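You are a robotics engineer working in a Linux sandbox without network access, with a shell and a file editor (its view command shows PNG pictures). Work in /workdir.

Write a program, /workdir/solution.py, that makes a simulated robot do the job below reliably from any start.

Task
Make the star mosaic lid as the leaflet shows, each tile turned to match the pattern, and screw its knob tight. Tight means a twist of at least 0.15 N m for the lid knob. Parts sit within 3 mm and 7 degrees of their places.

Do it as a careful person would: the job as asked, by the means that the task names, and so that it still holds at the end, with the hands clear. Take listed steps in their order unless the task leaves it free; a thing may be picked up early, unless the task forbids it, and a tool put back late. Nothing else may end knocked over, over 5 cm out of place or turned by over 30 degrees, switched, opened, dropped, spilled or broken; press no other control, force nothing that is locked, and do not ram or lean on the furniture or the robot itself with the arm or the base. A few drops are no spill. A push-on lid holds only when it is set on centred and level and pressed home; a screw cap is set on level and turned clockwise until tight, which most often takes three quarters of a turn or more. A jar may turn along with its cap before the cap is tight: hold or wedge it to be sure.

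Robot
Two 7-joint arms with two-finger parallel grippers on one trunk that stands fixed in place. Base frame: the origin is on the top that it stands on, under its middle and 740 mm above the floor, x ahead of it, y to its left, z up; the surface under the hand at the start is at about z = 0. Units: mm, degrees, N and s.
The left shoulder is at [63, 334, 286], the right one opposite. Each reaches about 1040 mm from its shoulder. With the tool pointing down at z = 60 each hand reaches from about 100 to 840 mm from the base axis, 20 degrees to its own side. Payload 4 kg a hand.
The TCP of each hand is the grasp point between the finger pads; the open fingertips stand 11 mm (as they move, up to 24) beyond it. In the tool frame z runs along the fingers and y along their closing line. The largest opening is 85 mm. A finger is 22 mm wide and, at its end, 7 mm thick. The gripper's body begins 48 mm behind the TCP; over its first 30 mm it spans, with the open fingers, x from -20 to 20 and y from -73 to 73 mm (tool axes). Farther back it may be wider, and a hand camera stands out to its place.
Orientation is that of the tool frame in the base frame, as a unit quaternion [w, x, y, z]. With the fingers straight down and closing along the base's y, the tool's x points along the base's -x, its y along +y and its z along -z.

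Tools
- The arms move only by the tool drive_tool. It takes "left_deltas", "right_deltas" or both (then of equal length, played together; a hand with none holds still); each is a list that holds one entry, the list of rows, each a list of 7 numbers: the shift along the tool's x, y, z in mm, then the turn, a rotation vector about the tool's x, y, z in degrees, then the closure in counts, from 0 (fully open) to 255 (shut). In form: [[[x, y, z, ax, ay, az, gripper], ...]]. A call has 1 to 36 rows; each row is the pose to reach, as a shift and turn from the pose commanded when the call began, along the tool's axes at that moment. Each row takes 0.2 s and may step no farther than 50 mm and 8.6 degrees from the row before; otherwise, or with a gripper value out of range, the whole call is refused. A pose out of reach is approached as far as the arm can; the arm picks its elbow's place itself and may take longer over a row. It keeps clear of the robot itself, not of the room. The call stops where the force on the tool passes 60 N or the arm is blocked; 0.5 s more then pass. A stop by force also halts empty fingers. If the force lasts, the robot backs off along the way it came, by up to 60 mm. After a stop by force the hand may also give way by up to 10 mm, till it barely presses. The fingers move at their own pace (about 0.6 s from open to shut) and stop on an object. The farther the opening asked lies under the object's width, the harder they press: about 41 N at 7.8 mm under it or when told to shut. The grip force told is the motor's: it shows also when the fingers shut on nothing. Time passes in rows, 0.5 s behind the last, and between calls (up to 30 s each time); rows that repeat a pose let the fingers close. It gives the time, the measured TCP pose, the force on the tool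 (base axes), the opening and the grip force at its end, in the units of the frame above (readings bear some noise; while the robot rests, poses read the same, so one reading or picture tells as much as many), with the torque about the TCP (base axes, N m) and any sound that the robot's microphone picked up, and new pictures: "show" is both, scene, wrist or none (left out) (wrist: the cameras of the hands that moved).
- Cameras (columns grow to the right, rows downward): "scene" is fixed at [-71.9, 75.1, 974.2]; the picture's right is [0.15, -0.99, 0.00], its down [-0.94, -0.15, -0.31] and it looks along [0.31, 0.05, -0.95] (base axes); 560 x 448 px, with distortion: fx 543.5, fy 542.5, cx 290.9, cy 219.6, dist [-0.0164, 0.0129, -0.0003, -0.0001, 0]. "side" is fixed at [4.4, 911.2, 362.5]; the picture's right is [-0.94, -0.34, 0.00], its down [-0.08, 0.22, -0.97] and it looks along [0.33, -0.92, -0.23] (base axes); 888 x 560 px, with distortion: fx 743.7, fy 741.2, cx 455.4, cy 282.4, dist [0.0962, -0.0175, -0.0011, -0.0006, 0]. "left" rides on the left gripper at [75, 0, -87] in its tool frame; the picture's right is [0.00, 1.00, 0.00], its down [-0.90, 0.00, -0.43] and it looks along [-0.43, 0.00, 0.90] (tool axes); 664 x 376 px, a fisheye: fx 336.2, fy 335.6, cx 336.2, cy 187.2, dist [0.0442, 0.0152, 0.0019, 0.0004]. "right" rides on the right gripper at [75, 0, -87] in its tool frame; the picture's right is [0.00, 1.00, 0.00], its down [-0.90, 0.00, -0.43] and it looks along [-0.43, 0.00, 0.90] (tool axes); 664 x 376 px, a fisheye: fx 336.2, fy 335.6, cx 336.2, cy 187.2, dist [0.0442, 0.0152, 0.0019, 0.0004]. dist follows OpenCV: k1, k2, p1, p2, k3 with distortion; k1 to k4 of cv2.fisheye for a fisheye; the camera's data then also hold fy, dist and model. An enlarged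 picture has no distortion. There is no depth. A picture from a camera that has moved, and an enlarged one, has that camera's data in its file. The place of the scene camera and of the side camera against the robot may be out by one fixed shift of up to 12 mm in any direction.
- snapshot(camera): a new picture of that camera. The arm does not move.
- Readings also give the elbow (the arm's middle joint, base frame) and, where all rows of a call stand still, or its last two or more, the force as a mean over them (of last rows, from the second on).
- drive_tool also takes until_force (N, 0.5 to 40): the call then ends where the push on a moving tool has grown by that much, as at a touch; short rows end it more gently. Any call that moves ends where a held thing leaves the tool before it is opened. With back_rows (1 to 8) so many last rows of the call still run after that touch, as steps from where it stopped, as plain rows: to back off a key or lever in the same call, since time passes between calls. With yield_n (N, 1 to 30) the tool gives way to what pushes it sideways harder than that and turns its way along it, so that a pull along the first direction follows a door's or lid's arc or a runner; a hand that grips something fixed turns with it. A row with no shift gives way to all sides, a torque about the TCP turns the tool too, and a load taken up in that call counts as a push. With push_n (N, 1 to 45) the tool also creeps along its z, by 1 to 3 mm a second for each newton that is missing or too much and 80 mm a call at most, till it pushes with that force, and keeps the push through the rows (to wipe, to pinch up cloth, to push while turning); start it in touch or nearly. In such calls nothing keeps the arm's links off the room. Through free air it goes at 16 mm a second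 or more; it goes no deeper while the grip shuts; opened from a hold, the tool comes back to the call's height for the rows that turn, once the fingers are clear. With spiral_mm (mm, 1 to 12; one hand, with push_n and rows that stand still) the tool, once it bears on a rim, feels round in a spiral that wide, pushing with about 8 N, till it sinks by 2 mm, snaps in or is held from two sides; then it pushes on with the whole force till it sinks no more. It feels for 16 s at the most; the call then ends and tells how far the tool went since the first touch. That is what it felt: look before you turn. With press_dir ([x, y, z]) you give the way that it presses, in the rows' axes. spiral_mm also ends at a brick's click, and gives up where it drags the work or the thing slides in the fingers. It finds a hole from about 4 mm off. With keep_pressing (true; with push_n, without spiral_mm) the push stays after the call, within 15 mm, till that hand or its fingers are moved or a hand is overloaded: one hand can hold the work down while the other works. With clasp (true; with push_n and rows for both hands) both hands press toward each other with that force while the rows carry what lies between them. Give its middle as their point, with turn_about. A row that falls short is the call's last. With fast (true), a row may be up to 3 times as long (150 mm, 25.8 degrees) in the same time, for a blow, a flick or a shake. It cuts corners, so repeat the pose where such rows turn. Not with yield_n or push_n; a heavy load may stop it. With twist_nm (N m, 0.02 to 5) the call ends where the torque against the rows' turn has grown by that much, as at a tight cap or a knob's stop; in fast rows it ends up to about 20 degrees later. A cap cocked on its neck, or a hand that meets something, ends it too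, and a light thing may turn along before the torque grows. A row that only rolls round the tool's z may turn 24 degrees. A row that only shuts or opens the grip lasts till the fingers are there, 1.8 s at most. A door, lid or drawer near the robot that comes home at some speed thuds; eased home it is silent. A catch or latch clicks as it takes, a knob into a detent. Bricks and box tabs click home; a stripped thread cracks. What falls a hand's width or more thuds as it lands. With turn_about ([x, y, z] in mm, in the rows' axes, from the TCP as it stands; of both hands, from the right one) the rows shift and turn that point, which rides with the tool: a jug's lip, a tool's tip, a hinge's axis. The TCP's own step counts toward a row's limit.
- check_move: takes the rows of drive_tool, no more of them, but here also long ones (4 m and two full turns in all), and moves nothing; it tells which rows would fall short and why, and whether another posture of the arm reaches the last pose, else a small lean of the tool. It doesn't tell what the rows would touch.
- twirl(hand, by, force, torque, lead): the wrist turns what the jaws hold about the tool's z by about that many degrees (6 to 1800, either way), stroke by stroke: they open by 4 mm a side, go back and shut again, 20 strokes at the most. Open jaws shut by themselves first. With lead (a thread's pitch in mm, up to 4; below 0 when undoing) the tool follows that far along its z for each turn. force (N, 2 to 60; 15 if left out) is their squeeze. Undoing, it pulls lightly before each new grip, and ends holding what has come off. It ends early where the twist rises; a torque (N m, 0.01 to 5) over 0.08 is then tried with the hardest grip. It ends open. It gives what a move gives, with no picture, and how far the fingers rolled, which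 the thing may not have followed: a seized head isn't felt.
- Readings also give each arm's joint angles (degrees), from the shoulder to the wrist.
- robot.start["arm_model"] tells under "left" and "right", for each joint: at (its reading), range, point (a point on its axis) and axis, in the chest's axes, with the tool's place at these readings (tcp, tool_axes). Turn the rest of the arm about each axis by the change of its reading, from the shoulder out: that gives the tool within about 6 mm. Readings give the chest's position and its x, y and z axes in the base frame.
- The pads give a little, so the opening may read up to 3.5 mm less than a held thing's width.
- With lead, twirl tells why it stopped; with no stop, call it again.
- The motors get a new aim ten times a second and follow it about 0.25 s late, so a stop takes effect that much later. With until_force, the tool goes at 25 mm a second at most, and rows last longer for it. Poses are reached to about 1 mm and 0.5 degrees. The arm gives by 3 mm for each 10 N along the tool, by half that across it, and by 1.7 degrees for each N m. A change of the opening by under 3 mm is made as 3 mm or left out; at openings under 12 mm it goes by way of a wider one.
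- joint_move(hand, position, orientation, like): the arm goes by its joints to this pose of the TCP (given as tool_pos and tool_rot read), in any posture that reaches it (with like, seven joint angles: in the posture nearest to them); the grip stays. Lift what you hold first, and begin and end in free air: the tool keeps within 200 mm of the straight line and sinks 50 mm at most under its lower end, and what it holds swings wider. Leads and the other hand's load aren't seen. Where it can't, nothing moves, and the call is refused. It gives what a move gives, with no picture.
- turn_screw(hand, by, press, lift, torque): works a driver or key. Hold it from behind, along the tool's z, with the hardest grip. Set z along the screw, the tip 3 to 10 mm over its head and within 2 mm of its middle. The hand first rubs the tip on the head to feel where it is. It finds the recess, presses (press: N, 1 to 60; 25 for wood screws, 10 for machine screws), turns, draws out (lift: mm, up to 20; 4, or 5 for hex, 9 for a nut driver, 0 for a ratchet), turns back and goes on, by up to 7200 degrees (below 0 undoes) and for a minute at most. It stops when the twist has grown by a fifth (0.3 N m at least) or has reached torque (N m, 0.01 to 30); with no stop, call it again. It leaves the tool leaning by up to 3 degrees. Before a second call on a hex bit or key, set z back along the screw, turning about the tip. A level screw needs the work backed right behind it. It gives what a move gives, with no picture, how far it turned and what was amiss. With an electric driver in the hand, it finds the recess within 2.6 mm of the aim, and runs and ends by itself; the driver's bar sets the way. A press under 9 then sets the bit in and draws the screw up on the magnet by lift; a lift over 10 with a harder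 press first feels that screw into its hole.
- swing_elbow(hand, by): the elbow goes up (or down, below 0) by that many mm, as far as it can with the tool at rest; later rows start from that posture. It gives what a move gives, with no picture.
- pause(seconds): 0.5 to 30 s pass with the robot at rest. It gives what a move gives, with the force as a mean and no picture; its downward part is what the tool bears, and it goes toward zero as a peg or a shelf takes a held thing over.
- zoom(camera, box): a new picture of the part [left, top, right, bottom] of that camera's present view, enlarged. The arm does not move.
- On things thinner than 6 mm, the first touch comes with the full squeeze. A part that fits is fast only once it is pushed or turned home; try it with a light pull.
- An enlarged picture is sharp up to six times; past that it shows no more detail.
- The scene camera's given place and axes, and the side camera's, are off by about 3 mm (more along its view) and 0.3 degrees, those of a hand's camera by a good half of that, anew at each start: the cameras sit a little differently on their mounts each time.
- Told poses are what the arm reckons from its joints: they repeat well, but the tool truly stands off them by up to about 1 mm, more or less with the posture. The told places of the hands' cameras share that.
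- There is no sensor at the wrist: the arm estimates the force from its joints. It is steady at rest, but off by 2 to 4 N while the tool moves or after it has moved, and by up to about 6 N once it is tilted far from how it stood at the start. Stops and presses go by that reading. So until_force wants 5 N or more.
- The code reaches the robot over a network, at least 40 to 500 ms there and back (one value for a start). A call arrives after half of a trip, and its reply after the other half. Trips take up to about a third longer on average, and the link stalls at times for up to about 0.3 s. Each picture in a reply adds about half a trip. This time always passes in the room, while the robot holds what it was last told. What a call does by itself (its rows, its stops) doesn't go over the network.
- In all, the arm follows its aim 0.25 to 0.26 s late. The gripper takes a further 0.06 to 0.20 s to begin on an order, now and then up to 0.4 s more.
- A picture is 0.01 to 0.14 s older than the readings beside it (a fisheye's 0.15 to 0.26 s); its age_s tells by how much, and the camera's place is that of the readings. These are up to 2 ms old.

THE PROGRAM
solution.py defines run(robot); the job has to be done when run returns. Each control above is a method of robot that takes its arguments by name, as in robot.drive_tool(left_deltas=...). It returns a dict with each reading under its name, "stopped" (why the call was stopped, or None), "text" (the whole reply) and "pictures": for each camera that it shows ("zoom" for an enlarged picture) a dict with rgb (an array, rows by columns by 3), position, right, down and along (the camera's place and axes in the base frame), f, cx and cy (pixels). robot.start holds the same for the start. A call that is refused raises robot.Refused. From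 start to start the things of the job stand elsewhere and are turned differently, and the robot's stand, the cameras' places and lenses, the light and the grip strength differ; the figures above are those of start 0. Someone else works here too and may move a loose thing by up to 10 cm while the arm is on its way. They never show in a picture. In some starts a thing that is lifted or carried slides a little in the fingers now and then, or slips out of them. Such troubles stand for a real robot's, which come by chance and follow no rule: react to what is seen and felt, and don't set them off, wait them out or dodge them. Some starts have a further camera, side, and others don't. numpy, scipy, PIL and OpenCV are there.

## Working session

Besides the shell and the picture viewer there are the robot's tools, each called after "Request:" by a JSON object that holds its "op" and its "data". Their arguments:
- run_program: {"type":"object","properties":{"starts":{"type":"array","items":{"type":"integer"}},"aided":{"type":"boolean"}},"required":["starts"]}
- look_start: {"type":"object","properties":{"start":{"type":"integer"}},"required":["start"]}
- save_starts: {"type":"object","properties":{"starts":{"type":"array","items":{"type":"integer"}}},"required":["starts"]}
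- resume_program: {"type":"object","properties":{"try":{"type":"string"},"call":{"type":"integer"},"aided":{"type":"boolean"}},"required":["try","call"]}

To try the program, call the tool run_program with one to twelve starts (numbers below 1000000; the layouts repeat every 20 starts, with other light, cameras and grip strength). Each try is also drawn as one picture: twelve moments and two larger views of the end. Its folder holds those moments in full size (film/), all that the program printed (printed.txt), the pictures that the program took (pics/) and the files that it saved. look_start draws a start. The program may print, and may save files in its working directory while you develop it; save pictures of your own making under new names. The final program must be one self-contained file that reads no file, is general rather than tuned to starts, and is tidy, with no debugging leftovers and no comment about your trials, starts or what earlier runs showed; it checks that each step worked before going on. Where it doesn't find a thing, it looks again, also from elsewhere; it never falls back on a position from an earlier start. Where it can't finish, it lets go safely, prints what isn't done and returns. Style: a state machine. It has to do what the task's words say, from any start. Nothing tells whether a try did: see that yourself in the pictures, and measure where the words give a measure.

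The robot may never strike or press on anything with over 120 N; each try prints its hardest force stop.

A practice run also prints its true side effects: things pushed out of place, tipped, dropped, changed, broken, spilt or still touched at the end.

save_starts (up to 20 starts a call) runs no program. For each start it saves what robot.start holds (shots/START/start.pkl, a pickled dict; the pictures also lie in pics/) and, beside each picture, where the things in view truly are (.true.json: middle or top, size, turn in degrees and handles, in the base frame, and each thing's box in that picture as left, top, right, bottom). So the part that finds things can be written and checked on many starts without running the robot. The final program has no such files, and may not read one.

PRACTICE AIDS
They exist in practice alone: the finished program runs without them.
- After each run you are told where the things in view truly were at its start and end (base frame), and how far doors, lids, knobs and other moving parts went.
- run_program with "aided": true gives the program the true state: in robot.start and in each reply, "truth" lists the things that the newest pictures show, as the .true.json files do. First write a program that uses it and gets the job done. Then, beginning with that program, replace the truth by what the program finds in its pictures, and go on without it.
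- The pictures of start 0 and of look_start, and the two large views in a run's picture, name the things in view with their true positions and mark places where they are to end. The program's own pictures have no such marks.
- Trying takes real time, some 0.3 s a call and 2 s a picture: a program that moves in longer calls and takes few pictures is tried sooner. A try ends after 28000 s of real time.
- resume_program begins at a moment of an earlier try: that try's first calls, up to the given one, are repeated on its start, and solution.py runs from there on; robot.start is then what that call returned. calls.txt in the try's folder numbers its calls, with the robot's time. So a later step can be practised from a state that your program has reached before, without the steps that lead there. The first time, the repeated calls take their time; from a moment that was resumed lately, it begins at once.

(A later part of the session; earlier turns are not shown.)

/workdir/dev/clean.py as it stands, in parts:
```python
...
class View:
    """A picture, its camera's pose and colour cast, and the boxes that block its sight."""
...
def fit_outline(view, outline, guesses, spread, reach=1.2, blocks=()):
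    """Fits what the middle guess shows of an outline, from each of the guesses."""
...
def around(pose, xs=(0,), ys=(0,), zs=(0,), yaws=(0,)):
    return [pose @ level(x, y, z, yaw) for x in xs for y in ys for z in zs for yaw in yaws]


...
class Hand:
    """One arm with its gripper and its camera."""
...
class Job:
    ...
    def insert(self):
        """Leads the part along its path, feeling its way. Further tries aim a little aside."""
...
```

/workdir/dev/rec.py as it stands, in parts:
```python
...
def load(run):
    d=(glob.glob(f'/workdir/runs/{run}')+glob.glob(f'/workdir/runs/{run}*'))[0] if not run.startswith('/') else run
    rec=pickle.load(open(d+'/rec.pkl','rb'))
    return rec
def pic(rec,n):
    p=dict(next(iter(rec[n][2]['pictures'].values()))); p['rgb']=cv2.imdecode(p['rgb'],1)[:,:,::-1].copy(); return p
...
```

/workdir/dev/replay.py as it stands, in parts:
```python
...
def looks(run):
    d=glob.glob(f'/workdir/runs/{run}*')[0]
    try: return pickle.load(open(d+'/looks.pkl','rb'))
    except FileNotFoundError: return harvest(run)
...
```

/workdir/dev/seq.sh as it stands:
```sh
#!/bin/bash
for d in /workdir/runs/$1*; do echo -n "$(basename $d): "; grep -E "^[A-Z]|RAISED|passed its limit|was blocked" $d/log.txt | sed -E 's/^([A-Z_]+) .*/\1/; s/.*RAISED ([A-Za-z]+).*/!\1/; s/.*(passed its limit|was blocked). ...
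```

Request:
{"op": "run_program", "data": {"starts": [212,213,214,215,216,217,218,219,311,331,354,399]}}

```text
start 212: the program ran to its end; ended at 1355 s after 573 calls; force stops 0; side effects: none; picture: runs/042_start212/film.png
truly, at the start (base frame, mm): frame bar middle [267.0, 280.0, 44.0], turned -90.0 degrees; frame bar middle [325.0, 280.0, 44.0], turned -90.0 degrees; frame bar middle [383.0, 280.0, 44.0], turned -90.0 degrees; frame bar middle [441.0, 280.0, 44.0], turned -90.0 degrees; centre tile middle [332.0, -118.0, 34.0], turned -90.0 degrees; point tile middle [262.0, -50.0, 34.0], turned 0.0 degrees; point tile middle [262.0, -186.0, 34.0], turned -90.0 degrees; point tile middle [332.0, -186.0, 34.0], turned -180.0 degrees; point tile middle [402.0, -118.0, 34.0], turned -90.0 degrees; corner tile middle [262.0, -118.0, 34.0], turned 90.0 degrees; corner tile middle [332.0, -50.0, 34.0], turned 0.0 degrees; corner tile middle [402.0, -50.0, 34.0], turned -90.0 degrees; corner tile middle [402.0, -186.0, 34.0], turned 0.0 degrees; wooden collar middle [457.0, 110.0, 32.0], turned -90.0 degrees; lid knob middle [457.0, 40.0, 36.0], turned -90.0 degrees; lid blank middle [322.0, 75.0, 50.0], turned -90.0 degrees
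truly, at the end (base frame, mm): frame bar middle [270.0, 67.0, 47.0], turned -89.0 degrees; frame bar middle [330.0, 23.0, 47.0], turned -179.0 degrees; frame bar middle [375.0, 83.0, 47.0], turned -89.0 degrees; frame bar middle [314.0, 128.0, 47.0], turned 1.0 degrees; centre tile middle [323.0, 75.0, 46.0], turned -89.0 degrees; point tile middle [323.0, 45.0, 46.0], turned -179.0 degrees; point tile middle [293.0, 75.0, 46.0], turned 90.0 degrees; point tile middle [322.0, 106.0, 46.0], turned 1.0 degrees; point tile middle [353.0, 76.0, 46.0], turned -89.0 degrees; corner tile middle [293.0, 45.0, 46.0], turned -179.0 degrees; corner tile middle [352.0, 106.0, 46.0], turned 1.0 degrees; corner tile middle [292.0, 105.0, 46.0], turned 91.0 degrees; corner tile middle [353.0, 46.0, 46.0], turned -89.0 degrees; wooden collar middle [322.0, 75.0, 58.0], turned -90.0 degrees; lid knob middle [322.0, 75.0, 72.0], turned -110.0 degrees; white tray middle [227.0, -735.0, 15.0], turned -90.0 degrees
calls 573 real 1552 {}

start 213: the program ran to its end; ended at 953 s after 404 calls; force stops 0; side effects: none; picture: runs/042_start213/film.png
truly, at the start (base frame, mm): frame bar middle [217.0, 230.0, 44.0], turned -90.0 degrees; frame bar middle [275.0, 230.0, 44.0], turned -90.0 degrees; frame bar middle [333.0, 230.0, 44.0], turned -90.0 degrees; frame bar middle [391.0, 230.0, 44.0], turned -90.0 degrees; centre tile middle [282.0, -168.0, 34.0], turned -90.0 degrees; point tile middle [212.0, -100.0, 34.0], turned 0.0 degrees; point tile middle [212.0, -236.0, 34.0], turned -90.0 degrees; point tile middle [282.0, -236.0, 34.0], turned -180.0 degrees; point tile middle [352.0, -168.0, 34.0], turned -90.0 degrees; corner tile middle [212.0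, -168.0, 34.0], turned 90.0 degrees; corner tile middle [282.0, -100.0, 34.0], turned 0.0 degrees; corner tile middle [352.0, -100.0, 34.0], turned -90.0 degrees; corner tile middle [352.0, -236.0, 34.0], turned 0.0 degrees; wooden collar middle [407.0, 60.0, 32.0], turned -90.0 degrees; lid knob middle [407.0, -10.0, 36.0], turned -90.0 degrees; mosaic lid leaflet middle [584.0, 93.0, 133.0], turned -91.0 degrees
truly, at the end (base frame, mm): frame bar middle [217.0, 230.0, 44.0], turned -90.0 degrees; frame bar middle [275.0, 230.0, 44.0], turned -90.0 degrees; frame bar middle [333.0, 230.0, 44.0], turned -90.0 degrees; frame bar middle [391.0, 230.0, 44.0], turned -90.0 degrees; centre tile middle [282.0, -168.0, 34.0], turned -90.0 degrees; point tile middle [212.0, -100.0, 34.0], turned 0.0 degrees; point tile middle [212.0, -236.0, 34.0], turned -90.0 degrees; point tile middle [282.0, -236.0, 34.0], turned -180.0 degrees; point tile middle [352.0, -168.0, 34.0], turned -90.0 degrees; corner tile middle [212.0, -168.0, 34.0], turned 90.0 degrees; corner tile middle [282.0, -100.0, 34.0], turned 0.0 degrees; corner tile middle [352.0, -100.0, 34.0], turned -90.0 degrees; corner tile middle [352.0, -236.0, 34.0], turned 0.0 degrees; wooden collar middle [407.0, 60.0, 32.0], turned -90.0 degrees; lid knob middle [407.0, -10.0, 36.0], turned -90.0 degrees; white tray middle [177.0, -785.0, 15.0], turned -90.0 degrees
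Giving up: finding the blank failed for the far bar
Not done: far bar, left bar, centre tile, far point tile, left point tile, right point tile, near point tile, far left corner tile, far right corner tile, near left corner tile, near right corner tile, right bar, near bar, collar, knob
calls 404 real 621 {}

start 214: the program ran to its end; ended at 1317 s after 679 calls; force stops 0; side effects: none; picture: runs/042_start214/film.png
truly, at the start (base frame, mm): frame bar middle [217.0, 230.0, 44.0], turned -90.0 degrees; frame bar middle [275.0, 230.0, 44.0], turned -90.0 degrees; frame bar middle [333.0, 230.0, 44.0], turned -90.0 degrees; frame bar middle [391.0, 230.0, 44.0], turned -90.0 degrees; centre tile middle [282.0, -168.0, 34.0], turned -90.0 degrees; point tile middle [212.0, -100.0, 34.0], turned 0.0 degrees; point tile middle [212.0, -236.0, 34.0], turned -90.0 degrees; point tile middle [282.0, -236.0, 34.0], turned -180.0 degrees; point tile middle [352.0, -168.0, 34.0], turned -90.0 degrees; corner tile middle [212.0, -168.0, 34.0], turned 90.0 degrees; corner tile middle [282.0, -100.0, 34.0], turned 0.0 degrees; corner tile middle [352.0, -100.0, 34.0], turned -90.0 degrees; corner tile middle [352.0, -236.0, 34.0], turned 0.0 degrees; wooden collar middle [407.0, 60.0, 32.0], turned -90.0 degrees; lid knob middle [407.0, -10.0, 36.0], turned -90.0 degrees; lid blank middle [272.0, 25.0, 50.0], turned -90.0 degrees
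truly, at the end (base frame, mm): frame bar middle [220.0, 18.0, 47.0], turned -89.0 degrees; frame bar middle [264.0, 78.0, 47.0], turned -179.0 degrees; frame bar middle [325.0, 33.0, 47.0], turned -89.0 degrees; frame bar middle [280.0, -28.0, 47.0], turned -180.0 degrees; centre tile middle [272.0, 25.0, 46.0], turned -90.0 degrees; point tile middle [303.0, 26.0, 46.0], turned -89.0 degrees; point tile middle [242.0, 25.0, 46.0], turned 90.0 degrees; point tile middle [273.0, -5.0, 46.0], turned -179.0 degrees; point tile middle [272.0, 56.0, 46.0], turned 1.0 degrees; corner tile middle [243.0, -5.0, 46.0], turned -179.0 degrees; corner tile middle [302.0, 56.0, 46.0], turned 1.0 degrees; corner tile middle [242.0, 55.0, 46.0], turned 91.0 degrees; corner tile middle [303.0, -4.0, 46.0], turned -89.0 degrees; wooden collar middle [273.0, 25.0, 58.0], turned -91.0 degrees; lid knob middle [272.0, 25.0, 72.0], turned -103.0 degrees; white tray middle [177.0, -785.0, 15.0], turned -90.0 degrees
calls 679 real 1582 {}

start 215: the program ran to its end; ended at 999 s after 524 calls; force stops 0; side effects: none; picture: runs/042_start215/film.png
truly, at the start (base frame, mm): frame bar middle [217.0, 280.0, 44.0], turned -90.0 degrees; frame bar middle [275.0, 280.0, 44.0], turned -90.0 degrees; frame bar middle [333.0, 280.0, 44.0], turned -90.0 degrees; frame bar middle [391.0, 280.0, 44.0], turned -90.0 degrees; centre tile middle [282.0, -118.0, 34.0], turned -90.0 degrees; point tile middle [212.0, -50.0, 34.0], turned 0.0 degrees; point tile middle [212.0, -186.0, 34.0], turned -90.0 degrees; point tile middle [282.0, -186.0, 34.0], turned 180.0 degrees; point tile middle [352.0, -118.0, 34.0], turned -90.0 degrees; corner tile middle [212.0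, -118.0, 34.0], turned 90.0 degrees; corner tile middle [282.0, -50.0, 34.0], turned 0.0 degrees; corner tile middle [352.0, -50.0, 34.0], turned -90.0 degrees; corner tile middle [352.0, -186.0, 34.0], turned 0.0 degrees; wooden collar middle [407.0, 110.0, 32.0], turned -90.0 degrees; lid knob middle [407.0, 40.0, 36.0], turned -90.0 degrees; mosaic lid leaflet middle [597.0, 117.0, 133.0], turned -90.0 degrees
truly, at the end (base frame, mm): frame bar middle [219.0, 67.0, 47.0], turned -89.0 degrees; frame bar middle [280.0, 22.0, 47.0], turned 1.0 degrees; frame bar middle [264.0, 128.0, 47.0], turned 1.0 degrees; frame bar middle [324.0, 83.0, 47.0], turned -89.0 degrees; centre tile middle [272.0, 75.0, 46.0], turned -90.0 degrees; point tile middle [272.0, 45.0, 46.0], turned -179.0 degrees; point tile middle [241.0, 75.0, 46.0], turned 90.0 degrees; point tile middle [302.0, 75.0, 46.0], turned -90.0 degrees; point tile middle [272.0, 106.0, 46.0], turned 1.0 degrees; corner tile middle [242.0, 44.0, 46.0], turned -179.0 degrees; corner tile middle [302.0, 105.0, 46.0], turned 1.0 degrees; corner tile middle [302.0, 45.0, 46.0], turned -90.0 degrees; corner tile middle [242.0, 105.0, 46.0], turned 91.0 degrees; wooden collar middle [272.0, 75.0, 58.0], turned -91.0 degrees; lid knob middle [272.0, 75.0, 72.0], turned -108.0 degrees; white tray middle [177.0, -735.0, 15.0], turned -90.0 degrees
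calls 524 real 1158 {}

start 216: the program ran to its end; ended at 1047 s after 533 calls; force stops 0; side effects: none; picture: runs/042_start216/film.png
truly, at the start (base frame, mm): frame bar middle [267.0, 180.0, 44.0], turned -90.0 degrees; frame bar middle [325.0, 180.0, 44.0], turned -90.0 degrees; frame bar middle [383.0, 180.0, 44.0], turned -90.0 degrees; frame bar middle [441.0, 180.0, 44.0], turned -90.0 degrees; centre tile middle [332.0, -218.0, 34.0], turned -90.0 degrees; point tile middle [262.0, -150.0, 34.0], turned 0.0 degrees; point tile middle [262.0, -286.0, 34.0], turned -90.0 degrees; point tile middle [332.0, -286.0, 34.0], turned -180.0 degrees; point tile middle [402.0, -218.0, 34.0], turned -90.0 degrees; corner tile middle [262.0, -218.0, 34.0], turned 90.0 degrees; corner tile middle [332.0, -150.0, 34.0], turned 0.0 degrees; corner tile middle [402.0, -150.0, 34.0], turned -90.0 degrees; corner tile middle [402.0, -286.0, 34.0], turned 0.0 degrees; wooden collar middle [457.0, 10.0, 32.0], turned -90.0 degrees; lid knob middle [457.0, -60.0, 36.0], turned -90.0 degrees; mosaic lid leaflet middle [630.0, -44.0, 133.0], turned -90.0 degrees
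truly, at the end (base frame, mm): frame bar middle [269.0, -33.0, 47.0], turned -89.0 degrees; frame bar middle [314.0, 28.0, 47.0], turned -179.0 degrees; frame bar middle [330.0, -78.0, 47.0], turned -179.0 degrees; frame bar middle [375.0, -17.0, 47.0], turned -89.0 degrees; centre tile middle [322.0, -25.0, 46.0], turned -90.0 degrees; point tile middle [323.0, -55.0, 46.0], turned -179.0 degrees; point tile middle [291.0, -25.0, 46.0], turned 91.0 degrees; point tile middle [322.0, 6.0, 46.0], turned 1.0 degrees; point tile middle [353.0, -25.0, 46.0], turned -89.0 degrees; corner tile middle [292.0, -55.0, 46.0], turned -179.0 degrees; corner tile middle [352.0, 6.0, 46.0], turned 1.0 degrees; corner tile middle [292.0, 5.0, 46.0], turned 90.0 degrees; corner tile middle [353.0, -55.0, 46.0], turned -89.0 degrees; wooden collar middle [322.0, -25.0, 58.0], turned -90.0 degrees; lid knob middle [322.0, -25.0, 72.0], turned -106.0 degrees
calls 533 real 1219 {}

start 217: the program ran to its end; ended at 1192 s after 581 calls; force stops 0; side effects: none; picture: runs/042_start217/film.png
truly, at the start (base frame, mm): frame bar middle [217.0, 230.0, 44.0], turned -90.0 degrees; frame bar middle [275.0, 230.0, 44.0], turned -90.0 degrees; frame bar middle [333.0, 230.0, 44.0], turned -90.0 degrees; frame bar middle [391.0, 230.0, 44.0], turned -90.0 degrees; centre tile middle [282.0, -168.0, 34.0], turned -90.0 degrees; point tile middle [212.0, -100.0, 34.0], turned 0.0 degrees; point tile middle [212.0, -236.0, 34.0], turned -90.0 degrees; point tile middle [282.0, -236.0, 34.0], turned 180.0 degrees; point tile middle [352.0, -168.0, 34.0], turned -90.0 degrees; corner tile middle [212.0, -168.0, 34.0], turned 90.0 degrees; corner tile middle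 [282.0, -100.0, 34.0], turned 0.0 degrees; corner tile middle [352.0, -100.0, 34.0], turned -90.0 degrees; corner tile middle [352.0, -236.0, 34.0], turned 0.0 degrees; wooden collar middle [407.0, 60.0, 32.0], turned -90.0 degrees; lid knob middle [407.0, -10.0, 36.0], turned -90.0 degrees; mosaic lid leaflet middle [587.0, 25.0, 133.0], turned -90.0 degrees
truly, at the end (base frame, mm): frame bar middle [219.0, 18.0, 47.0], turned 91.0 degrees; frame bar middle [280.0, -27.0, 47.0], turned 0.0 degrees; frame bar middle [264.0, 78.0, 47.0], turned -179.0 degrees; frame bar middle [324.0, 33.0, 47.0], turned -89.0 degrees; centre tile middle [272.0, 26.0, 46.0], turned -90.0 degrees; point tile middle [272.0, -5.0, 46.0], turned -179.0 degrees; point tile middle [241.0, 25.0, 46.0], turned 91.0 degrees; point tile middle [302.0, 26.0, 46.0], turned -90.0 degrees; point tile middle [271.0, 56.0, 46.0], turned 0.0 degrees; corner tile middle [302.0, -4.0, 46.0], turned -89.0 degrees; corner tile middle [301.0, 56.0, 46.0], turned 0.0 degrees; corner tile middle [242.0, -5.0, 46.0], turned -179.0 degrees; corner tile middle [241.0, 55.0, 46.0], turned 91.0 degrees; wooden collar middle [272.0, 25.0, 58.0], turned -91.0 degrees; lid knob middle [272.0, 25.0, 72.0], turned -102.0 degrees; white tray middle [177.0, -785.0, 15.0], turned -90.0 degrees
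calls 581 real 1506 {}

start 218: the program ran to its end; ended at 1095 s after 563 calls; force stops 0; side effects: none; picture: runs/042_start218/film.png
truly, at the start (base frame, mm): frame bar middle [267.0, 180.0, 44.0], turned -90.0 degrees; frame bar middle [325.0, 180.0, 44.0], turned -90.0 degrees; frame bar middle [383.0, 180.0, 44.0], turned -90.0 degrees; frame bar middle [441.0, 180.0, 44.0], turned -90.0 degrees; centre tile middle [332.0, -218.0, 34.0], turned -90.0 degrees; point tile middle [262.0, -150.0, 34.0], turned 0.0 degrees; point tile middle [262.0, -286.0, 34.0], turned -90.0 degrees; point tile middle [332.0, -286.0, 34.0], turned -180.0 degrees; point tile middle [402.0, -218.0, 34.0], turned -90.0 degrees; corner tile middle [262.0, -218.0, 34.0], turned 90.0 degrees; corner tile middle [332.0, -150.0, 34.0], turned 0.0 degrees; corner tile middle [402.0, -150.0, 34.0], turned -90.0 degrees; corner tile middle [402.0, -286.0, 34.0], turned 0.0 degrees; wooden collar middle [457.0, 10.0, 32.0], turned -90.0 degrees; lid knob middle [457.0, -60.0, 36.0], turned -90.0 degrees; mosaic lid leaflet middle [640.0, -62.0, 133.0], turned -91.0 degrees
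truly, at the end (base frame, mm): frame bar middle [269.0, -32.0, 47.0], turned -90.0 degrees; frame bar middle [374.0, -17.0, 47.0], turned -89.0 degrees; frame bar middle [330.0, -78.0, 47.0], turned 1.0 degrees; frame bar middle [314.0, 28.0, 47.0], turned 1.0 degrees; centre tile middle [322.0, -25.0, 46.0], turned -89.0 degrees; point tile middle [291.0, -25.0, 46.0], turned 90.0 degrees; point tile middle [321.0, 6.0, 46.0], turned 0.0 degrees; point tile middle [322.0, -55.0, 46.0], turned -179.0 degrees; point tile middle [352.0, -25.0, 46.0], turned -89.0 degrees; corner tile middle [291.0, 5.0, 46.0], turned 90.0 degrees; corner tile middle [352.0, 6.0, 46.0], turned 0.0 degrees; corner tile middle [292.0, -55.0, 46.0], turned -179.0 degrees; corner tile middle [352.0, -55.0, 46.0], turned -89.0 degrees; wooden collar middle [322.0, -25.0, 58.0], turned -90.0 degrees; lid knob middle [322.0, -25.0, 72.0], turned -107.0 degrees
calls 563 real 1280 {}

start 219: the program ran to its end; ended at 1245 s after 546 calls; force stops 0; side effects: none; picture: runs/042_start219/film.png
truly, at the start (base frame, mm): frame bar middle [217.0, 230.0, 44.0], turned -90.0 degrees; frame bar middle [275.0, 230.0, 44.0], turned -90.0 degrees; frame bar middle [333.0, 230.0, 44.0], turned -90.0 degrees; frame bar middle [391.0, 230.0, 44.0], turned -90.0 degrees; centre tile middle [282.0, -168.0, 34.0], turned -90.0 degrees; point tile middle [212.0, -100.0, 34.0], turned 0.0 degrees; point tile middle [212.0, -236.0, 34.0], turned -90.0 degrees; point tile middle [282.0, -236.0, 34.0], turned -180.0 degrees; point tile middle [352.0, -168.0, 34.0], turned -90.0 degrees; corner tile middle [212.0, -168.0, 34.0], turned 90.0 degrees; corner tile middle [282.0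, -100.0, 34.0], turned 0.0 degrees; corner tile middle [352.0, -100.0, 34.0], turned -90.0 degrees; corner tile middle [352.0, -236.0, 34.0], turned 0.0 degrees; wooden collar middle [407.0, 60.0, 32.0], turned -90.0 degrees; lid knob middle [407.0, -10.0, 36.0], turned -90.0 degrees; lid blank middle [272.0, 25.0, 50.0], turned -90.0 degrees
truly, at the end (base frame, mm): frame bar middle [219.0, 18.0, 47.0], turned -89.0 degrees; frame bar middle [279.0, -28.0, 47.0], turned -179.0 degrees; frame bar middle [264.0, 78.0, 47.0], turned 1.0 degrees; frame bar middle [324.0, 33.0, 47.0], turned -89.0 degrees; centre tile middle [272.0, 25.0, 46.0], turned -89.0 degrees; point tile middle [272.0, -5.0, 46.0], turned -179.0 degrees; point tile middle [241.0, 25.0, 46.0], turned 91.0 degrees; point tile middle [271.0, 56.0, 46.0], turned 1.0 degrees; point tile middle [302.0, 26.0, 46.0], turned -89.0 degrees; corner tile middle [302.0, -4.0, 46.0], turned -89.0 degrees; corner tile middle [301.0, 56.0, 46.0], turned 1.0 degrees; corner tile middle [241.0, 55.0, 46.0], turned 91.0 degrees; corner tile middle [242.0, -5.0, 46.0], turned -179.0 degrees; wooden collar middle [272.0, 25.0, 58.0], turned -91.0 degrees; lid knob middle [272.0, 25.0, 72.0], turned -107.0 degrees; white tray middle [177.0, -785.0, 15.0], turned -90.0 degrees
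calls 546 real 1453 {}

start 311: the program ran to its end; ended at 1238 s after 623 calls; force stops 0; side effects: none; picture: runs/042_start311/film.png
truly, at the start (base frame, mm): frame bar middle [217.0, 230.0, 44.0], turned -90.0 degrees; frame bar middle [275.0, 230.0, 44.0], turned -90.0 degrees; frame bar middle [333.0, 230.0, 44.0], turned -90.0 degrees; frame bar middle [391.0, 230.0, 44.0], turned -90.0 degrees; centre tile middle [282.0, -168.0, 34.0], turned -90.0 degrees; point tile middle [212.0, -100.0, 34.0], turned 0.0 degrees; point tile middle [212.0, -236.0, 34.0], turned -90.0 degrees; point tile middle [282.0, -236.0, 34.0], turned -180.0 degrees; point tile middle [352.0, -168.0, 34.0], turned -90.0 degrees; corner tile middle [212.0, -168.0, 34.0], turned 90.0 degrees; corner tile middle [282.0, -100.0, 34.0], turned 0.0 degrees; corner tile middle [352.0, -100.0, 34.0], turned -90.0 degrees; corner tile middle [352.0, -236.0, 34.0], turned 0.0 degrees; wooden collar middle [407.0, 60.0, 32.0], turned -90.0 degrees; lid knob middle [407.0, -10.0, 36.0], turned -90.0 degrees; mosaic lid leaflet middle [592.0, 49.0, 133.0], turned -93.0 degrees
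truly, at the end (base frame, mm): frame bar middle [220.0, 17.0, 47.0], turned -89.0 degrees; frame bar middle [264.0, 77.0, 47.0], turned 1.0 degrees; frame bar middle [280.0, -28.0, 47.0], turned -179.0 degrees; frame bar middle [325.0, 33.0, 47.0], turned -89.0 degrees; centre tile middle [273.0, 25.0, 46.0], turned -90.0 degrees; point tile middle [273.0, -6.0, 46.0], turned -179.0 degrees; point tile middle [243.0, 24.0, 46.0], turned 90.0 degrees; point tile middle [272.0, 55.0, 46.0], turned 1.0 degrees; point tile middle [303.0, 25.0, 46.0], turned -89.0 degrees; corner tile middle [303.0, -5.0, 46.0], turned -89.0 degrees; corner tile middle [302.0, 55.0, 46.0], turned 1.0 degrees; corner tile middle [243.0, -6.0, 46.0], turned -179.0 degrees; corner tile middle [242.0, 55.0, 46.0], turned 91.0 degrees; wooden collar middle [273.0, 25.0, 58.0], turned -90.0 degrees; lid knob middle [272.0, 25.0, 72.0], turned -111.0 degrees; white tray middle [177.0, -785.0, 15.0], turned -90.0 degrees
calls 623 real 1591 {}

start 331: the program ran to its end; ended at 1260 s after 511 calls; force stops 0; side effects: none; picture: runs/042_start331/film.png
truly, at the start (base frame, mm): frame bar middle [217.0, 230.0, 44.0], turned -90.0 degrees; frame bar middle [275.0, 230.0, 44.0], turned -90.0 degrees; frame bar middle [333.0, 230.0, 44.0], turned -90.0 degrees; frame bar middle [391.0, 230.0, 44.0], turned -90.0 degrees; centre tile middle [282.0, -168.0, 34.0], turned -90.0 degrees; point tile middle [212.0, -100.0, 34.0], turned 0.0 degrees; point tile middle [212.0, -236.0, 34.0], turned -90.0 degrees; point tile middle [282.0, -236.0, 34.0], turned -180.0 degrees; point tile middle [352.0, -168.0, 34.0], turned -90.0 degrees; corner tile middle [212.0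, -168.0, 34.0], turned 90.0 degrees; corner tile middle [282.0, -100.0, 34.0], turned 0.0 degrees; corner tile middle [352.0, -100.0, 34.0], turned -90.0 degrees; corner tile middle [352.0, -236.0, 34.0], turned 0.0 degrees; wooden collar middle [407.0, 60.0, 32.0], turned -90.0 degrees; lid knob middle [407.0, -10.0, 36.0], turned -90.0 degrees; lid blank middle [272.0, 25.0, 50.0], turned -90.0 degrees
truly, at the end (base frame, mm): frame bar middle [219.0, 18.0, 47.0], turned -89.0 degrees; frame bar middle [280.0, -27.0, 47.0], turned 1.0 degrees; frame bar middle [265.0, 78.0, 47.0], turned 1.0 degrees; frame bar middle [325.0, 33.0, 47.0], turned -89.0 degrees; centre tile middle [272.0, 26.0, 46.0], turned -90.0 degrees; point tile middle [302.0, 26.0, 46.0], turned -89.0 degrees; point tile middle [241.0, 25.0, 46.0], turned 90.0 degrees; point tile middle [272.0, 56.0, 46.0], turned 1.0 degrees; point tile middle [272.0, -4.0, 46.0], turned -180.0 degrees; corner tile middle [242.0, -5.0, 46.0], turned -180.0 degrees; corner tile middle [302.0, 56.0, 46.0], turned 1.0 degrees; corner tile middle [242.0, 55.0, 46.0], turned 91.0 degrees; corner tile middle [303.0, -4.0, 46.0], turned -90.0 degrees; wooden collar middle [272.0, 26.0, 58.0], turned -90.0 degrees; lid knob middle [272.0, 25.0, 72.0], turned -105.0 degrees; white tray middle [177.0, -785.0, 15.0], turned -90.0 degrees
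calls 511 real 1388 {}

start 354: the program ran to its end; ended at 1190 s after 528 calls; force stops 0; side effects: none; picture: runs/042_start354/film.png
truly, at the start (base frame, mm): frame bar middle [217.0, 230.0, 44.0], turned -90.0 degrees; frame bar middle [275.0, 230.0, 44.0], turned -90.0 degrees; frame bar middle [333.0, 230.0, 44.0], turned -90.0 degrees; frame bar middle [391.0, 230.0, 44.0], turned -90.0 degrees; centre tile middle [282.0, -168.0, 34.0], turned -90.0 degrees; point tile middle [212.0, -100.0, 34.0], turned 0.0 degrees; point tile middle [212.0, -236.0, 34.0], turned -90.0 degrees; point tile middle [282.0, -236.0, 34.0], turned -180.0 degrees; point tile middle [352.0, -168.0, 34.0], turned -90.0 degrees; corner tile middle [212.0, -168.0, 34.0], turned 90.0 degrees; corner tile middle [282.0, -100.0, 34.0], turned 0.0 degrees; corner tile middle [352.0, -100.0, 34.0], turned -90.0 degrees; corner tile middle [352.0, -236.0, 34.0], turned 0.0 degrees; wooden collar middle [407.0, 60.0, 32.0], turned -90.0 degrees; lid knob middle [407.0, -10.0, 36.0], turned -90.0 degrees; mosaic lid leaflet middle [587.0, 49.0, 133.0], turned -92.0 degrees
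truly, at the end (base frame, mm): frame bar middle [219.0, 17.0, 47.0], turned -89.0 degrees; frame bar middle [324.0, 33.0, 47.0], turned -89.0 degrees; frame bar middle [280.0, -28.0, 47.0], turned -179.0 degrees; frame bar middle [264.0, 77.0, 47.0], turned -179.0 degrees; centre tile middle [272.0, 25.0, 46.0], turned -90.0 degrees; point tile middle [302.0, 25.0, 46.0], turned -89.0 degrees; point tile middle [241.0, 25.0, 46.0], turned 91.0 degrees; point tile middle [271.0, 56.0, 46.0], turned 0.0 degrees; point tile middle [272.0, -5.0, 46.0], turned -179.0 degrees; corner tile middle [303.0, -5.0, 46.0], turned -89.0 degrees; corner tile middle [302.0, 55.0, 46.0], turned 0.0 degrees; corner tile middle [241.0, 55.0, 46.0], turned 91.0 degrees; corner tile middle [242.0, -5.0, 46.0], turned -179.0 degrees; wooden collar middle [273.0, 25.0, 58.0], turned -90.0 degrees; lid knob middle [272.0, 25.0, 72.0], turned -102.0 degrees; white tray middle [177.0, -785.0, 15.0], turned -90.0 degrees
calls 528 real 1369 {}

start 399: the program ran to its end; ended at 1692 s after 791 calls; force stops 0; side effects: none; picture: runs/042_start399/film.png
truly, at the start (base frame, mm): frame bar middle [217.0, 230.0, 44.0], turned -90.0 degrees; frame bar middle [275.0, 230.0, 44.0], turned -90.0 degrees; frame bar middle [333.0, 230.0, 44.0], turned -90.0 degrees; frame bar middle [391.0, 230.0, 44.0], turned -90.0 degrees; centre tile middle [282.0, -168.0, 34.0], turned -90.0 degrees; point tile middle [212.0, -100.0, 34.0], turned 0.0 degrees; point tile middle [212.0, -236.0, 34.0], turned -90.0 degrees; point tile middle [282.0, -236.0, 34.0], turned -180.0 degrees; point tile middle [352.0, -168.0, 34.0], turned -90.0 degrees; corner tile middle [212.0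, -168.0, 34.0], turned 90.0 degrees; corner tile middle [282.0, -100.0, 34.0], turned 0.0 degrees; corner tile middle [352.0, -100.0, 34.0], turned -90.0 degrees; corner tile middle [352.0, -236.0, 34.0], turned 0.0 degrees; wooden collar middle [407.0, 60.0, 32.0], turned -90.0 degrees; lid knob middle [407.0, -10.0, 36.0], turned -90.0 degrees; mosaic lid leaflet middle [594.0, 39.0, 133.0], turned -92.0 degrees
truly, at the end (base frame, mm): frame bar middle [220.0, 17.0, 47.0], turned -89.0 degrees; frame bar middle [325.0, 33.0, 47.0], turned -89.0 degrees; frame bar middle [265.0, 78.0, 47.0], turned 1.0 degrees; frame bar middle [280.0, -28.0, 47.0], turned 0.0 degrees; centre tile middle [272.0, 25.0, 46.0], turned -90.0 degrees; point tile middle [303.0, 25.0, 46.0], turned -89.0 degrees; point tile middle [273.0, -5.0, 46.0], turned -179.0 degrees; point tile middle [242.0, 25.0, 46.0], turned 90.0 degrees; point tile middle [273.0, 55.0, 46.0], turned 1.0 degrees; corner tile middle [242.0, 55.0, 46.0], turned 91.0 degrees; corner tile middle [303.0, 56.0, 46.0], turned 1.0 degrees; corner tile middle [303.0, -5.0, 46.0], turned -89.0 degrees; corner tile middle [243.0, -5.0, 46.0], turned -179.0 degrees; wooden collar middle [272.0, 26.0, 58.0], turned -90.0 degrees; lid knob middle [272.0, 25.0, 72.0], turned -108.0 degrees; white tray middle [177.0, -785.0, 15.0], turned -90.0 degrees
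calls 791 real 1794 {}
```

```bash
cd /workdir; W=900 dev/seq.sh 042 | grep -v '^$' | cut -c1-420; grep -l leant runs/042*/log.txt; head -60 runs/042_start213/log.txt | cut -c1-230; grep calibrated runs/042_start213/log.txt | cut -c1-40 | sort | uniq -c
```

```text
042_start212: ..SEEK GRASP SURVEY ............SEEK GRASP BRING INSERT SCREW TIGHTEN CHECK FINISH 
042_start213: FIND_BLANK FIND_BLANK FIND_BLANK FIND_BLANK !GiveUp FINISH 
042_start214: ...SEEK GRASP SURVEY .... !slip LOCATE .LOCATE NUDGE CHECK ......SEEK GRASP BRING INSERT SCREW TIGHTEN CHECK FINISH 
042_start215: ..............SEEK GRASP BRING INSERT SCREW TIGHTEN CHECK FINISH 
042_start216: ..............SEEK GRASP BRING INSERT SCREW TIGHTEN CHECK FINISH 
042_start217: ..............SEEK GRASP BRING INSERT SCREW TIGHTEN CHECK FINISH 
042_start218: ......SEEK GRASP SURVEY ........SEEK GRASP BRING INSERT SCREW TIGHTEN CHECK FINISH 
042_start219: ..............SEEK GRASP BRING INSERT SCREW TIGHTEN CHECK FINISH 
042_start311: .........SEEK GRASP SURVEY .....SEEK GRASP BRING INSERT SCREW TIGHTEN CHECK FINISH 
042_start331: ..............SEEK GRASP BRING INSERT SCREW TIGHTEN CHECK FINISH 
042_start354: ..............SEEK GRASP BRING INSERT SCREW TIGHTEN CHECK FINISH 
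042_start399: ......SEEK GRASP SURVEY . !slip LOCATE LOCATE RESCUE DRAG_FREE CHECK LOCATE RESCUE DRAG_FREE CHECK LOCATE NUDGE CHECK LOCATE NUDGE CHECK .. !slip LOCATE ....SEEK GRASP BRING INSERT SCREW TIGHTEN CHECK FINISH 
FIND_BLANK far bar
  #1 t=1.5 l n=3 d=[103.9, 0.2, -6.6, 0.0, 0.0, -0.0, 0.0]  -> p=[329.8, 150.9, 300.0] F=[0.5, -1.4, -0.7] w=85.1 j=[-3, 5, -39, 104, 4, 72, 142]
  #2 t=3.8 l JOINT -> p=[400.2, 520.7, 289.3] j=[-34, 13, -6, 95, 1, 72, 118] like=[-49, 32, -30, 105, 22, 48, 99] 
  #3 t=5.1 r n=3 d=[133.0, -0.0, -18.9, 0.0, 0.0, 0.0, 0.0]  -> p=[329.6, -284.6, 300.0] F=[-0.3, -0.1, 0.7] w=85.1 j=[-67, 30, -109, 110, 29, 81, 131]
  #4 t=10.1 r JOINT -> p=[399.8, -520.2, 289.7] j=[-43, 13, -17, 95, 4, 72, 115] like=[-49, 32, -30, 105, 22, 48, 99] 
  #5 snapshot scene
  search [] 0.80@[268, 18, 0] 0.62@[370, 225, 88] 0.59@[330, 222, 88] 0.57@[272, 222, 88] 0.56@[248, 218, 0]
  #6 t=14.8 r JOINT -> p=[266.7, 17.4, 188.9] j=[33, 25, -36, 104, 18, 57, 104] like=[39, 32, -30, 105, 22, 48, 101] 
  #8 snapshot right
  search [] 0.91@[269, 24, 0]
  #9 t=26.4 r JOINT -> p=[268.9, 23.0, 174.7] j=[38, 26, -30, 104, 15, 54, -74] like=[39, 32, -30, 105, 22, 48, -79] 
  #10 t=27.6 r n=3 d=[0.2, -0.5, 60.7, -0.0, 0.1, 0.1, 0.0]  -> p=[269.2, 23.9, 114.3] F=[0.5, -0.9, 1.3] w=85.1 j=[40, 31, -26, 109, 19, 44, -77]
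  #12 zoom right
  #13 t=30.4 r n=2 d=[-0.1, -0.1, -60.6, -0.0, -0.0, 0.0, 0.0]  -> p=[268.7, 23.6, 175.3] F=[0.2, -0.6, 0.7] w=85.1 j=[38, 25, -29, 104, 15, 54, -74]
  #14 t=35.7 r JOINT -> p=[268.9, 23.5, 175.2] j=[36, 26, -33, 104, 17, 55, 14] like=[39, 32, -30, 105, 22, 48, 11] 
  #15 t=37.0 r n=3 d=[0.0, 0.1, 61.2, 0.0, 0.0, -0.1, 0.0]  -> p=[268.9, 23.5, 113.6] F=[0.1, 0.2, 1.8] w=85.1 j=[39, 32, -29, 109, 22, 45, 10]
  #17 zoom right
  #18 t=40.0 r n=2 d=[0.0, 0.0, -61.2, 0.0, 0.0, -0.0, 0.0]  -> p=[268.7, 22.6, 175.0] F=[0.2, -0.8, 0.9] w=85.1 j=[36, 26, -33, 104, 17, 55, 14]
  #19 t=45.4 r JOINT -> p=[268.9, 23.5, 175.1] j=[34, 27, -35, 104, 18, 55, 103] like=[39, 32, -30, 105, 22, 48, 101] 
  #20 t=46.7 r n=3 d=[-0.2, -0.1, 61.1, 0.1, -0.1, 0.1, 0.0]  -> p=[268.7, 23.4, 113.3] F=[-1.0, 0.6, 1.2] w=85.1 j=[37, 33, -32, 109, 23, 45, 99]
  #22 zoom right
  #23 t=49.5 r n=1 d=[31.8, 0.3, -0.1, 0.1, -0.1, 0.1, 0.0]  -> p=[237.4, 23.7, 114.2] F=[-0.5, 0.3, 0.8] w=85.1 j=[41, 31, -32, 111, 24, 44, 94]
  #24 t=51.3 r n=2 d=[0.0, 0.0, 0.0, 0.0, 0.0, 0.0, 255.0]  -> p=[237.4, 23.2, 113.8] F=[-0.3, -0.9, 0.7] w=0.0 j=[41, 31, -32, 111, 23, 44, 94]
  #25 t=54.2 r n=11 d=[0.1, 0.3, 43.0, 0.0, -0.0, 0.0, 255.0] {'until_force': 9.0} -> p=[237.3, 23.7, 70.6] F=[-0.6, 0.7, 1.7] w=0.0 j=[44, 36, -27, 114, 26, 37, 91]
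  #26 t=57.5 r n=20 d=[0.0, 0.2, 20.0, -0.0, -0.0, 0.0, 255.0] {'until_force': 6.0} -> p=[237.1, 24.5, 62.3] F=[-0.1, 0.3, 1.2] w=0.0 j=[45, 36, -26, 114, 27, 36, 90] STOP stopped in row 13 (right hand): the force on the tool chan
  #27 t=59.0 r n=4 d=[-0.1, -0.3, -51.1, 0.0, -0.0, 0.0, 255.0]  -> p=[237.3, 24.0, 113.2] F=[0.0, 0.9, -0.2] w=0.0 j=[41, 31, -31, 111, 23, 44, 94]
  #28 t=60.8 r n=2 d=[0.0, 0.0, 0.0, 0.0, 0.0, 0.0, 0.0]  -> p=[237.6, 23.8, 113.5] F=[0.1, 0.5, -0.3] w=85.1 j=[41, 31, -31, 111, 23, 44, 94]
  calibrated right True lid=[271.7   23.7   38.4   -0.02   0.     0.13] E=[ 72.54   0.69 -84.65 -19.99 -19.95  88.31] cast=[ 0.03 -0.01]
  #29 t=62.0 r n=2 d=[-0.1, -0.4, -61.5, 0.0, -0.0, 0.0, 0.0]  -> p=[236.6, 23.8, 174.9] F=[0.0, -0.2, 1.4] w=85.1 j=[38, 25, -35, 106, 18, 54, 98]
  #30 t=66.5 r JOINT -> p=[399.5, -520.1, 290.4] j=[-43, 13, -16, 95, 4, 72, 116] like=[-49, 32, -30, 105, 22, 48, 99] 
  #31 t=76.9 l JOINT -> p=[271.2, 23.8, 175.1] j=[28, 22, -36, 111, 17, 52, -72] like=[35, 32, -30, 105, 22, 48, -75] 
  #32 t=78.2 l n=3 d=[0.4, 0.3, 61.7, -0.2, -0.1, -0.2, 0.0]  -> p=[271.4, 23.2, 112.3] F=[0.5, -0.6, -1.8] w=85.1 j=[32, 29, -31, 116, 22, 41, -77]
  #34 zoom left
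  #35 t=80.9 l n=2 d=[-0.2, 0.4, -61.7, -0.0, 0.0, 0.0, 0.0]  -> p=[271.9, 23.5, 175.4] F=[-0.4, -0.6, -0.7] w=85.1 j=[27, 22, -37, 111, 16, 52, -72]
  #36 t=86.3 l JOINT -> p=[272.1, 23.4, 175.0] j=[27, 23, -38, 111, 17, 52, 17] like=[35, 32, -30, 105, 22, 48, 15] 
  #37 t=87.8 l n=3 d=[-0.3, 0.2, 61.6, 0.2, 0.0, 0.0, 0.0]  -> p=[271.1, 23.9, 113.3] F=[-0.6, -1.6, -0.6] w=85.1 j=[31, 29, -33, 116, 23, 42, 11]
  #39 zoom left
  calibrated left False
  #40 t=90.6 l n=2 d=[-0.0, 0.2, -61.4, 0.0, 0.0, 0.0, 0.0]  -> p=[271.3, 24.4, 174.9] F=[0.1, -1.8, -1.8] w=85.1 j=[27, 22, -38, 111, 17, 52, 17]
  #41 t=96.4 l JOINT -> p=[399.8, 520.2, 289.9] j=[-43, 13, -17, 95, 4, 72, 115] like=[-49, 32, -30, 105, 22, 48, 99] 
  #42 t=102.0 r JOINT -> p=[369.8, 225.2, 189.6] j=[66, 51, 14, 49, -11, 81, 125] like=[41, 32, -30, 105, 22, 48, 99] 
  #44 snapshot right
  #45 t=107.0 r JOINT -> p=[300.1, -0.5, 189.0] j=[29, 25, -34, 103, 16, 57, 110] like=[34, 32, -30, 105, 22, 48, 106] 
  #47 snapshot right
  search [] 0.82@[1, -1, 0]
  #48 t=118.9 r JOINT -> p=[273.4, 22.5, 175.1] j=[37, 26, -30, 104, 16, 54, -74] like=[39, 32, -30, 105, 22, 48, -79] 
  #49 t=120.2 r n=3 d=[-0.4, 0.0, 61.1, 0.0, 0.0, -0.0, 0.0]  -> p=[272.5, 22.3, 113.6] F=[-0.6, 0.9, 0.6] w=85.1 j=[40, 32, -27, 109, 20, 44, -77]
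  #51 zoom right
  #52 t=123.0 r n=2 d=[0.0, 0.0, -60.9, 0.0, 0.0, 0.0, 0.0]  -> p=[272.8, 22.3, 175.5] F=[0.2, 0.5, -0.9] w=85.1 j=[38, 26, -29, 104, 15, 54, -74]
  #53 t=128.3 r JOINT -> p=[273.1, 22.5, 175.3] j=[35, 27, -34, 104, 18, 55, 14] like=[39, 32, -30, 105, 22, 48, 11] 
  #54 t=129.6 r n=3 d=[-0.0, -0.3, 61.3, 0.2, 0.0, -0.1, 0.0]  -> p=[272.8, 22.6, 113.0] F=[-0.9, 0.0, 0.7] w=85.1 j=[38, 32, -30, 108, 22, 45, 10]
  #56 zoom right
  #57 t=132.5 r n=2 d=[0.0, 0.2, -61.5, 0.0, -0.0, -0.0, 0.0]  -> p=[273.0, 22.3, 175.4] F=[-0.7, 0.2, -0.5] w=85.1 j=[35, 27, -34, 104, 18, 55, 14]
  #58 t=137.9 r JOINT -> p=[273.5, 22.7, 174.9] j=[34, 27, -35, 104, 18, 55, 103] like=[39, 32, -30, 105, 22, 48, 101] 
  #59 t=139.2 r n=3 d=[0.4, -0.2, 60.9, 0.0, -0.1, -0.3, 0.0]  -> p=[272.3, 22.6, 113.6] F=[-0.3, 0.3, 0.4] w=85.1 j=[37, 33, -32, 108, 23, 46, 99]
  #61 zoom right
  #62 t=141.9 r n=1 d=[31.5, 0.1, 0.1, 0.0, -0.1, 0.2, 0.0]  -> p=[241.0, 22.0, 113.6] F=[0.2, 0.9, 0.3] w=85.1 j=[40, 31, -32, 112, 23, 44, 95]
  #63 t=143.6 r n=2 d=[0.0, 0.0, 0.0, 0.0, 0.0, 0.0, 255.0]  -> p=[240.8, 22.0, 113.5] F=[0.1, 0.9, 0.1] w=0.0 j=[40, 31, -32, 112, 23, 44, 95]
  #64 t=146.4 r n=11 d=[0.1, 0.0, 43.0, -0.0, 0.0, 0.0, 255.0] {'until_force': 9.0} -> p=[240.8, 22.3, 71.0] F=[-0.5, 1.1, 0.8] w=0.0 j=[43, 36, -28, 114, 27, 37, 91]
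  #65 t=149.6 r n=20 d=[-0.0, 0.0, 20.0, 0.0, 0.0, 0.0, 255.0] {'until_force': 6.0} -> p=[240.6, 22.5, 62.2] F=[-0.1, 0.9, 1.2] w=0.0 j=[43, 37, -28, 114, 28, 36, 90] STOP stopped in row 12 (right hand): the force on the tool chan
      9   calibrated left False
      3   calibrated right False
      1   calibrated right True lid=[271.6   23.
      1   calibrated right True lid=[271.7   23.
      1   calibrated right True lid=[271.72  23.
      2   calibrated right True lid=[271.73  23.
      1   calibrated right True lid=[271.76  23.
      1   calibrated right True lid=[271.78  23.
      1   calibrated right True lid=[271.85  23.
      1   calibrated right True lid=[271.86  23.
```

```bash
cd /workdir && cat dev/rec.py; python3 dev/rec.py 042_start213 480 34 39 12 17; ls dev
```

```text
import pickle,cv2,numpy as np,sys,glob
def load(run):
    d=(glob.glob(f'/workdir/runs/{run}')+glob.glob(f'/workdir/runs/{run}*'))[0] if not run.startswith('/') else run
    rec=pickle.load(open(d+'/rec.pkl','rb'))
    return rec
def pic(rec,n):
    p=dict(next(iter(rec[n][2]['pictures'].values()))); p['rgb']=cv2.imdecode(p['rgb'],1)[:,:,::-1].copy(); return p
if __name__=='__main__':
    sys.path.insert(0,'/workdir/dev'); from mont import mont
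    rec=load(sys.argv[1]); size=int(sys.argv[2]); ns=[int(a) for a in sys.argv[3:]]
    ims=[]
    for n in ns:
        im=(255*(pic(rec,n)['rgb'][:,:,::-1]/255.)**0.7).astype(np.uint8).copy(); cv2.putText(im,str(n),(5,28),0,1,(255,255,255),2); ims.append(im)
    mont(ims,'/workdir/pics/m.png',min(len(ns),max(1,1400//size)),size)
base.py
brief.sh
c1.pkl
c1.py
c2.py
c3.pkl
c3.py
cal.pkl
clean.py
ed.py
ex1.py
ex2.py
ex3.py
ex4.py
ex5.py
exp.py
geo.py
h1.py
h2.py
k1.py
k2.py
k3.py
k4.py
log.sh
mat.py
mont.py
rec.py
replay.py
resume.py
rl.sh
seq.sh
src_v1
src_v2
src_v3
src_v4
src_v5
src_v6
stat.py
strokes.py
t1.py
t2.py
t3.py
t4.py
t5.py
t_cal.py
t_col.py
t_fit.py
t_tune.py
tw.py
v0.py
vis.py
wrap.py
x1.py
x2.py
x3.py
x4.py
```

View /workdir/pics/m.png

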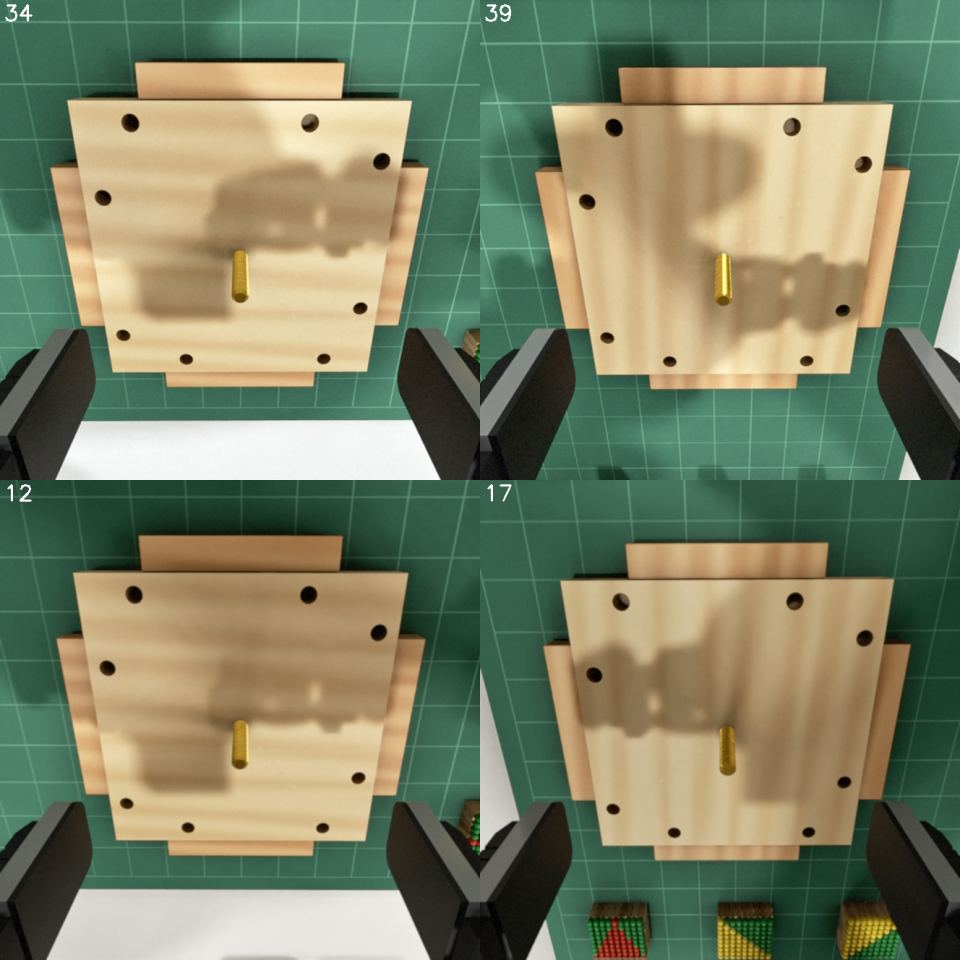

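```bash
cd /workdir && cat > dev/cal2.py <<'E'
import sys,glob,pickle,numpy as np
sys.path.insert(0,'/workdir/dev')
from clean import *
from rec import pic
from multiprocessing import Pool
np.set_printoptions(precision=2,suppress=True,linewidth=200)
def views(d):
    rec=pickle.load(open(d+'/rec.pkl','rb')); looks=pickle.load(open(d+'/looks.pkl','rb'))
    lid=[l['lid'] for l in looks if l['lid'] is not None]
    out=[]
    for l in looks:
        if l['state']=='FIND_BLANK' and rec[l['n']][0]=='zoom' and len(out)<6:
            h=Hand.__new__(Hand); h.pose,h.width=l['pose'],l['width']
            out.append((l['side'],l['n'],pic(rec,l['n']),l['cam'],h.blocks(),lid[0]))
    return out
if __name__=='__main__':
    ds=[d for d in sorted(glob.glob('/workdir/runs/0*')) if glob.glob(d+'/looks.pkl') and open(d+'/log.txt').read(10)=='FIND_BLANK' and d.split('/')[-1][:3] in ('019','024','032','034','041','042')]
    with Pool(6) as p: data=dict(zip([d.split('/')[-1] for d in ds],p.map(views,ds)))
    pickle.dump(data,open('/workdir/dev/cal2.pkl','wb'))
    rows=[]
    for k,vs in data.items():
        es=[]
        for side,n,p,cam,blocks,lid in vs:
            v=View(p,cam,blocks=blocks)
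            seen,e=max(fit_outline(v,blank_outline,around(lid,(-4,0,4),(-4,0,4)),(5,5,3,1,1,3),reach=3),key=lambda f:f[1])
            es.append(e)
        rows.append((min(es),k,np.array(es)))
    for r in sorted(rows,key=lambda r:r[0])[:14]: print(r[1],r[2])
    print(len(rows),np.percentile(np.concatenate([r[2] for r in rows]),[1,10,50,90]))
E
nproc; time python3 dev/cal2.py
```

```text
2
042_start213 [0.95 0.94 0.97 0.99 0.43 0.95]
019_start20 [0.98 0.97 0.99 0.87 0.89 0.85]
024_start31 [0.92 0.94 0.87 0.98 0.95 0.95]
042_start212 [1.   0.99 0.97 0.93 0.92 0.87]
034_start74 [0.99 0.98 0.99 0.88 0.91 0.89]
019_start39 [0.99 0.99 0.97 0.9  0.92 0.89]
042_start215 [0.89 0.92 0.94 0.97 0.97 0.98]
032_start61 [0.99 0.98 0.98 0.95 0.93 0.9 ]
041_start210 [0.94 0.9  0.97 0.97 0.98 0.98]
034_start75 [0.97 0.97 0.99 0.9  0.94 0.91]
024_start28 [0.98 0.99 0.98 0.94 0.91 0.91]
032_start60 [0.97 0.98 0.98 0.91 0.92 0.91]
041_start207 [0.99 0.97 0.99 0.92 0.94 0.95]
019_start33 [0.94 0.92 0.95 0.99 0.97 0.98]
70 [0.88 0.94 0.98 0.99]
real	0m29.215s
user	0m31.056s
sys	0m2.891s
```

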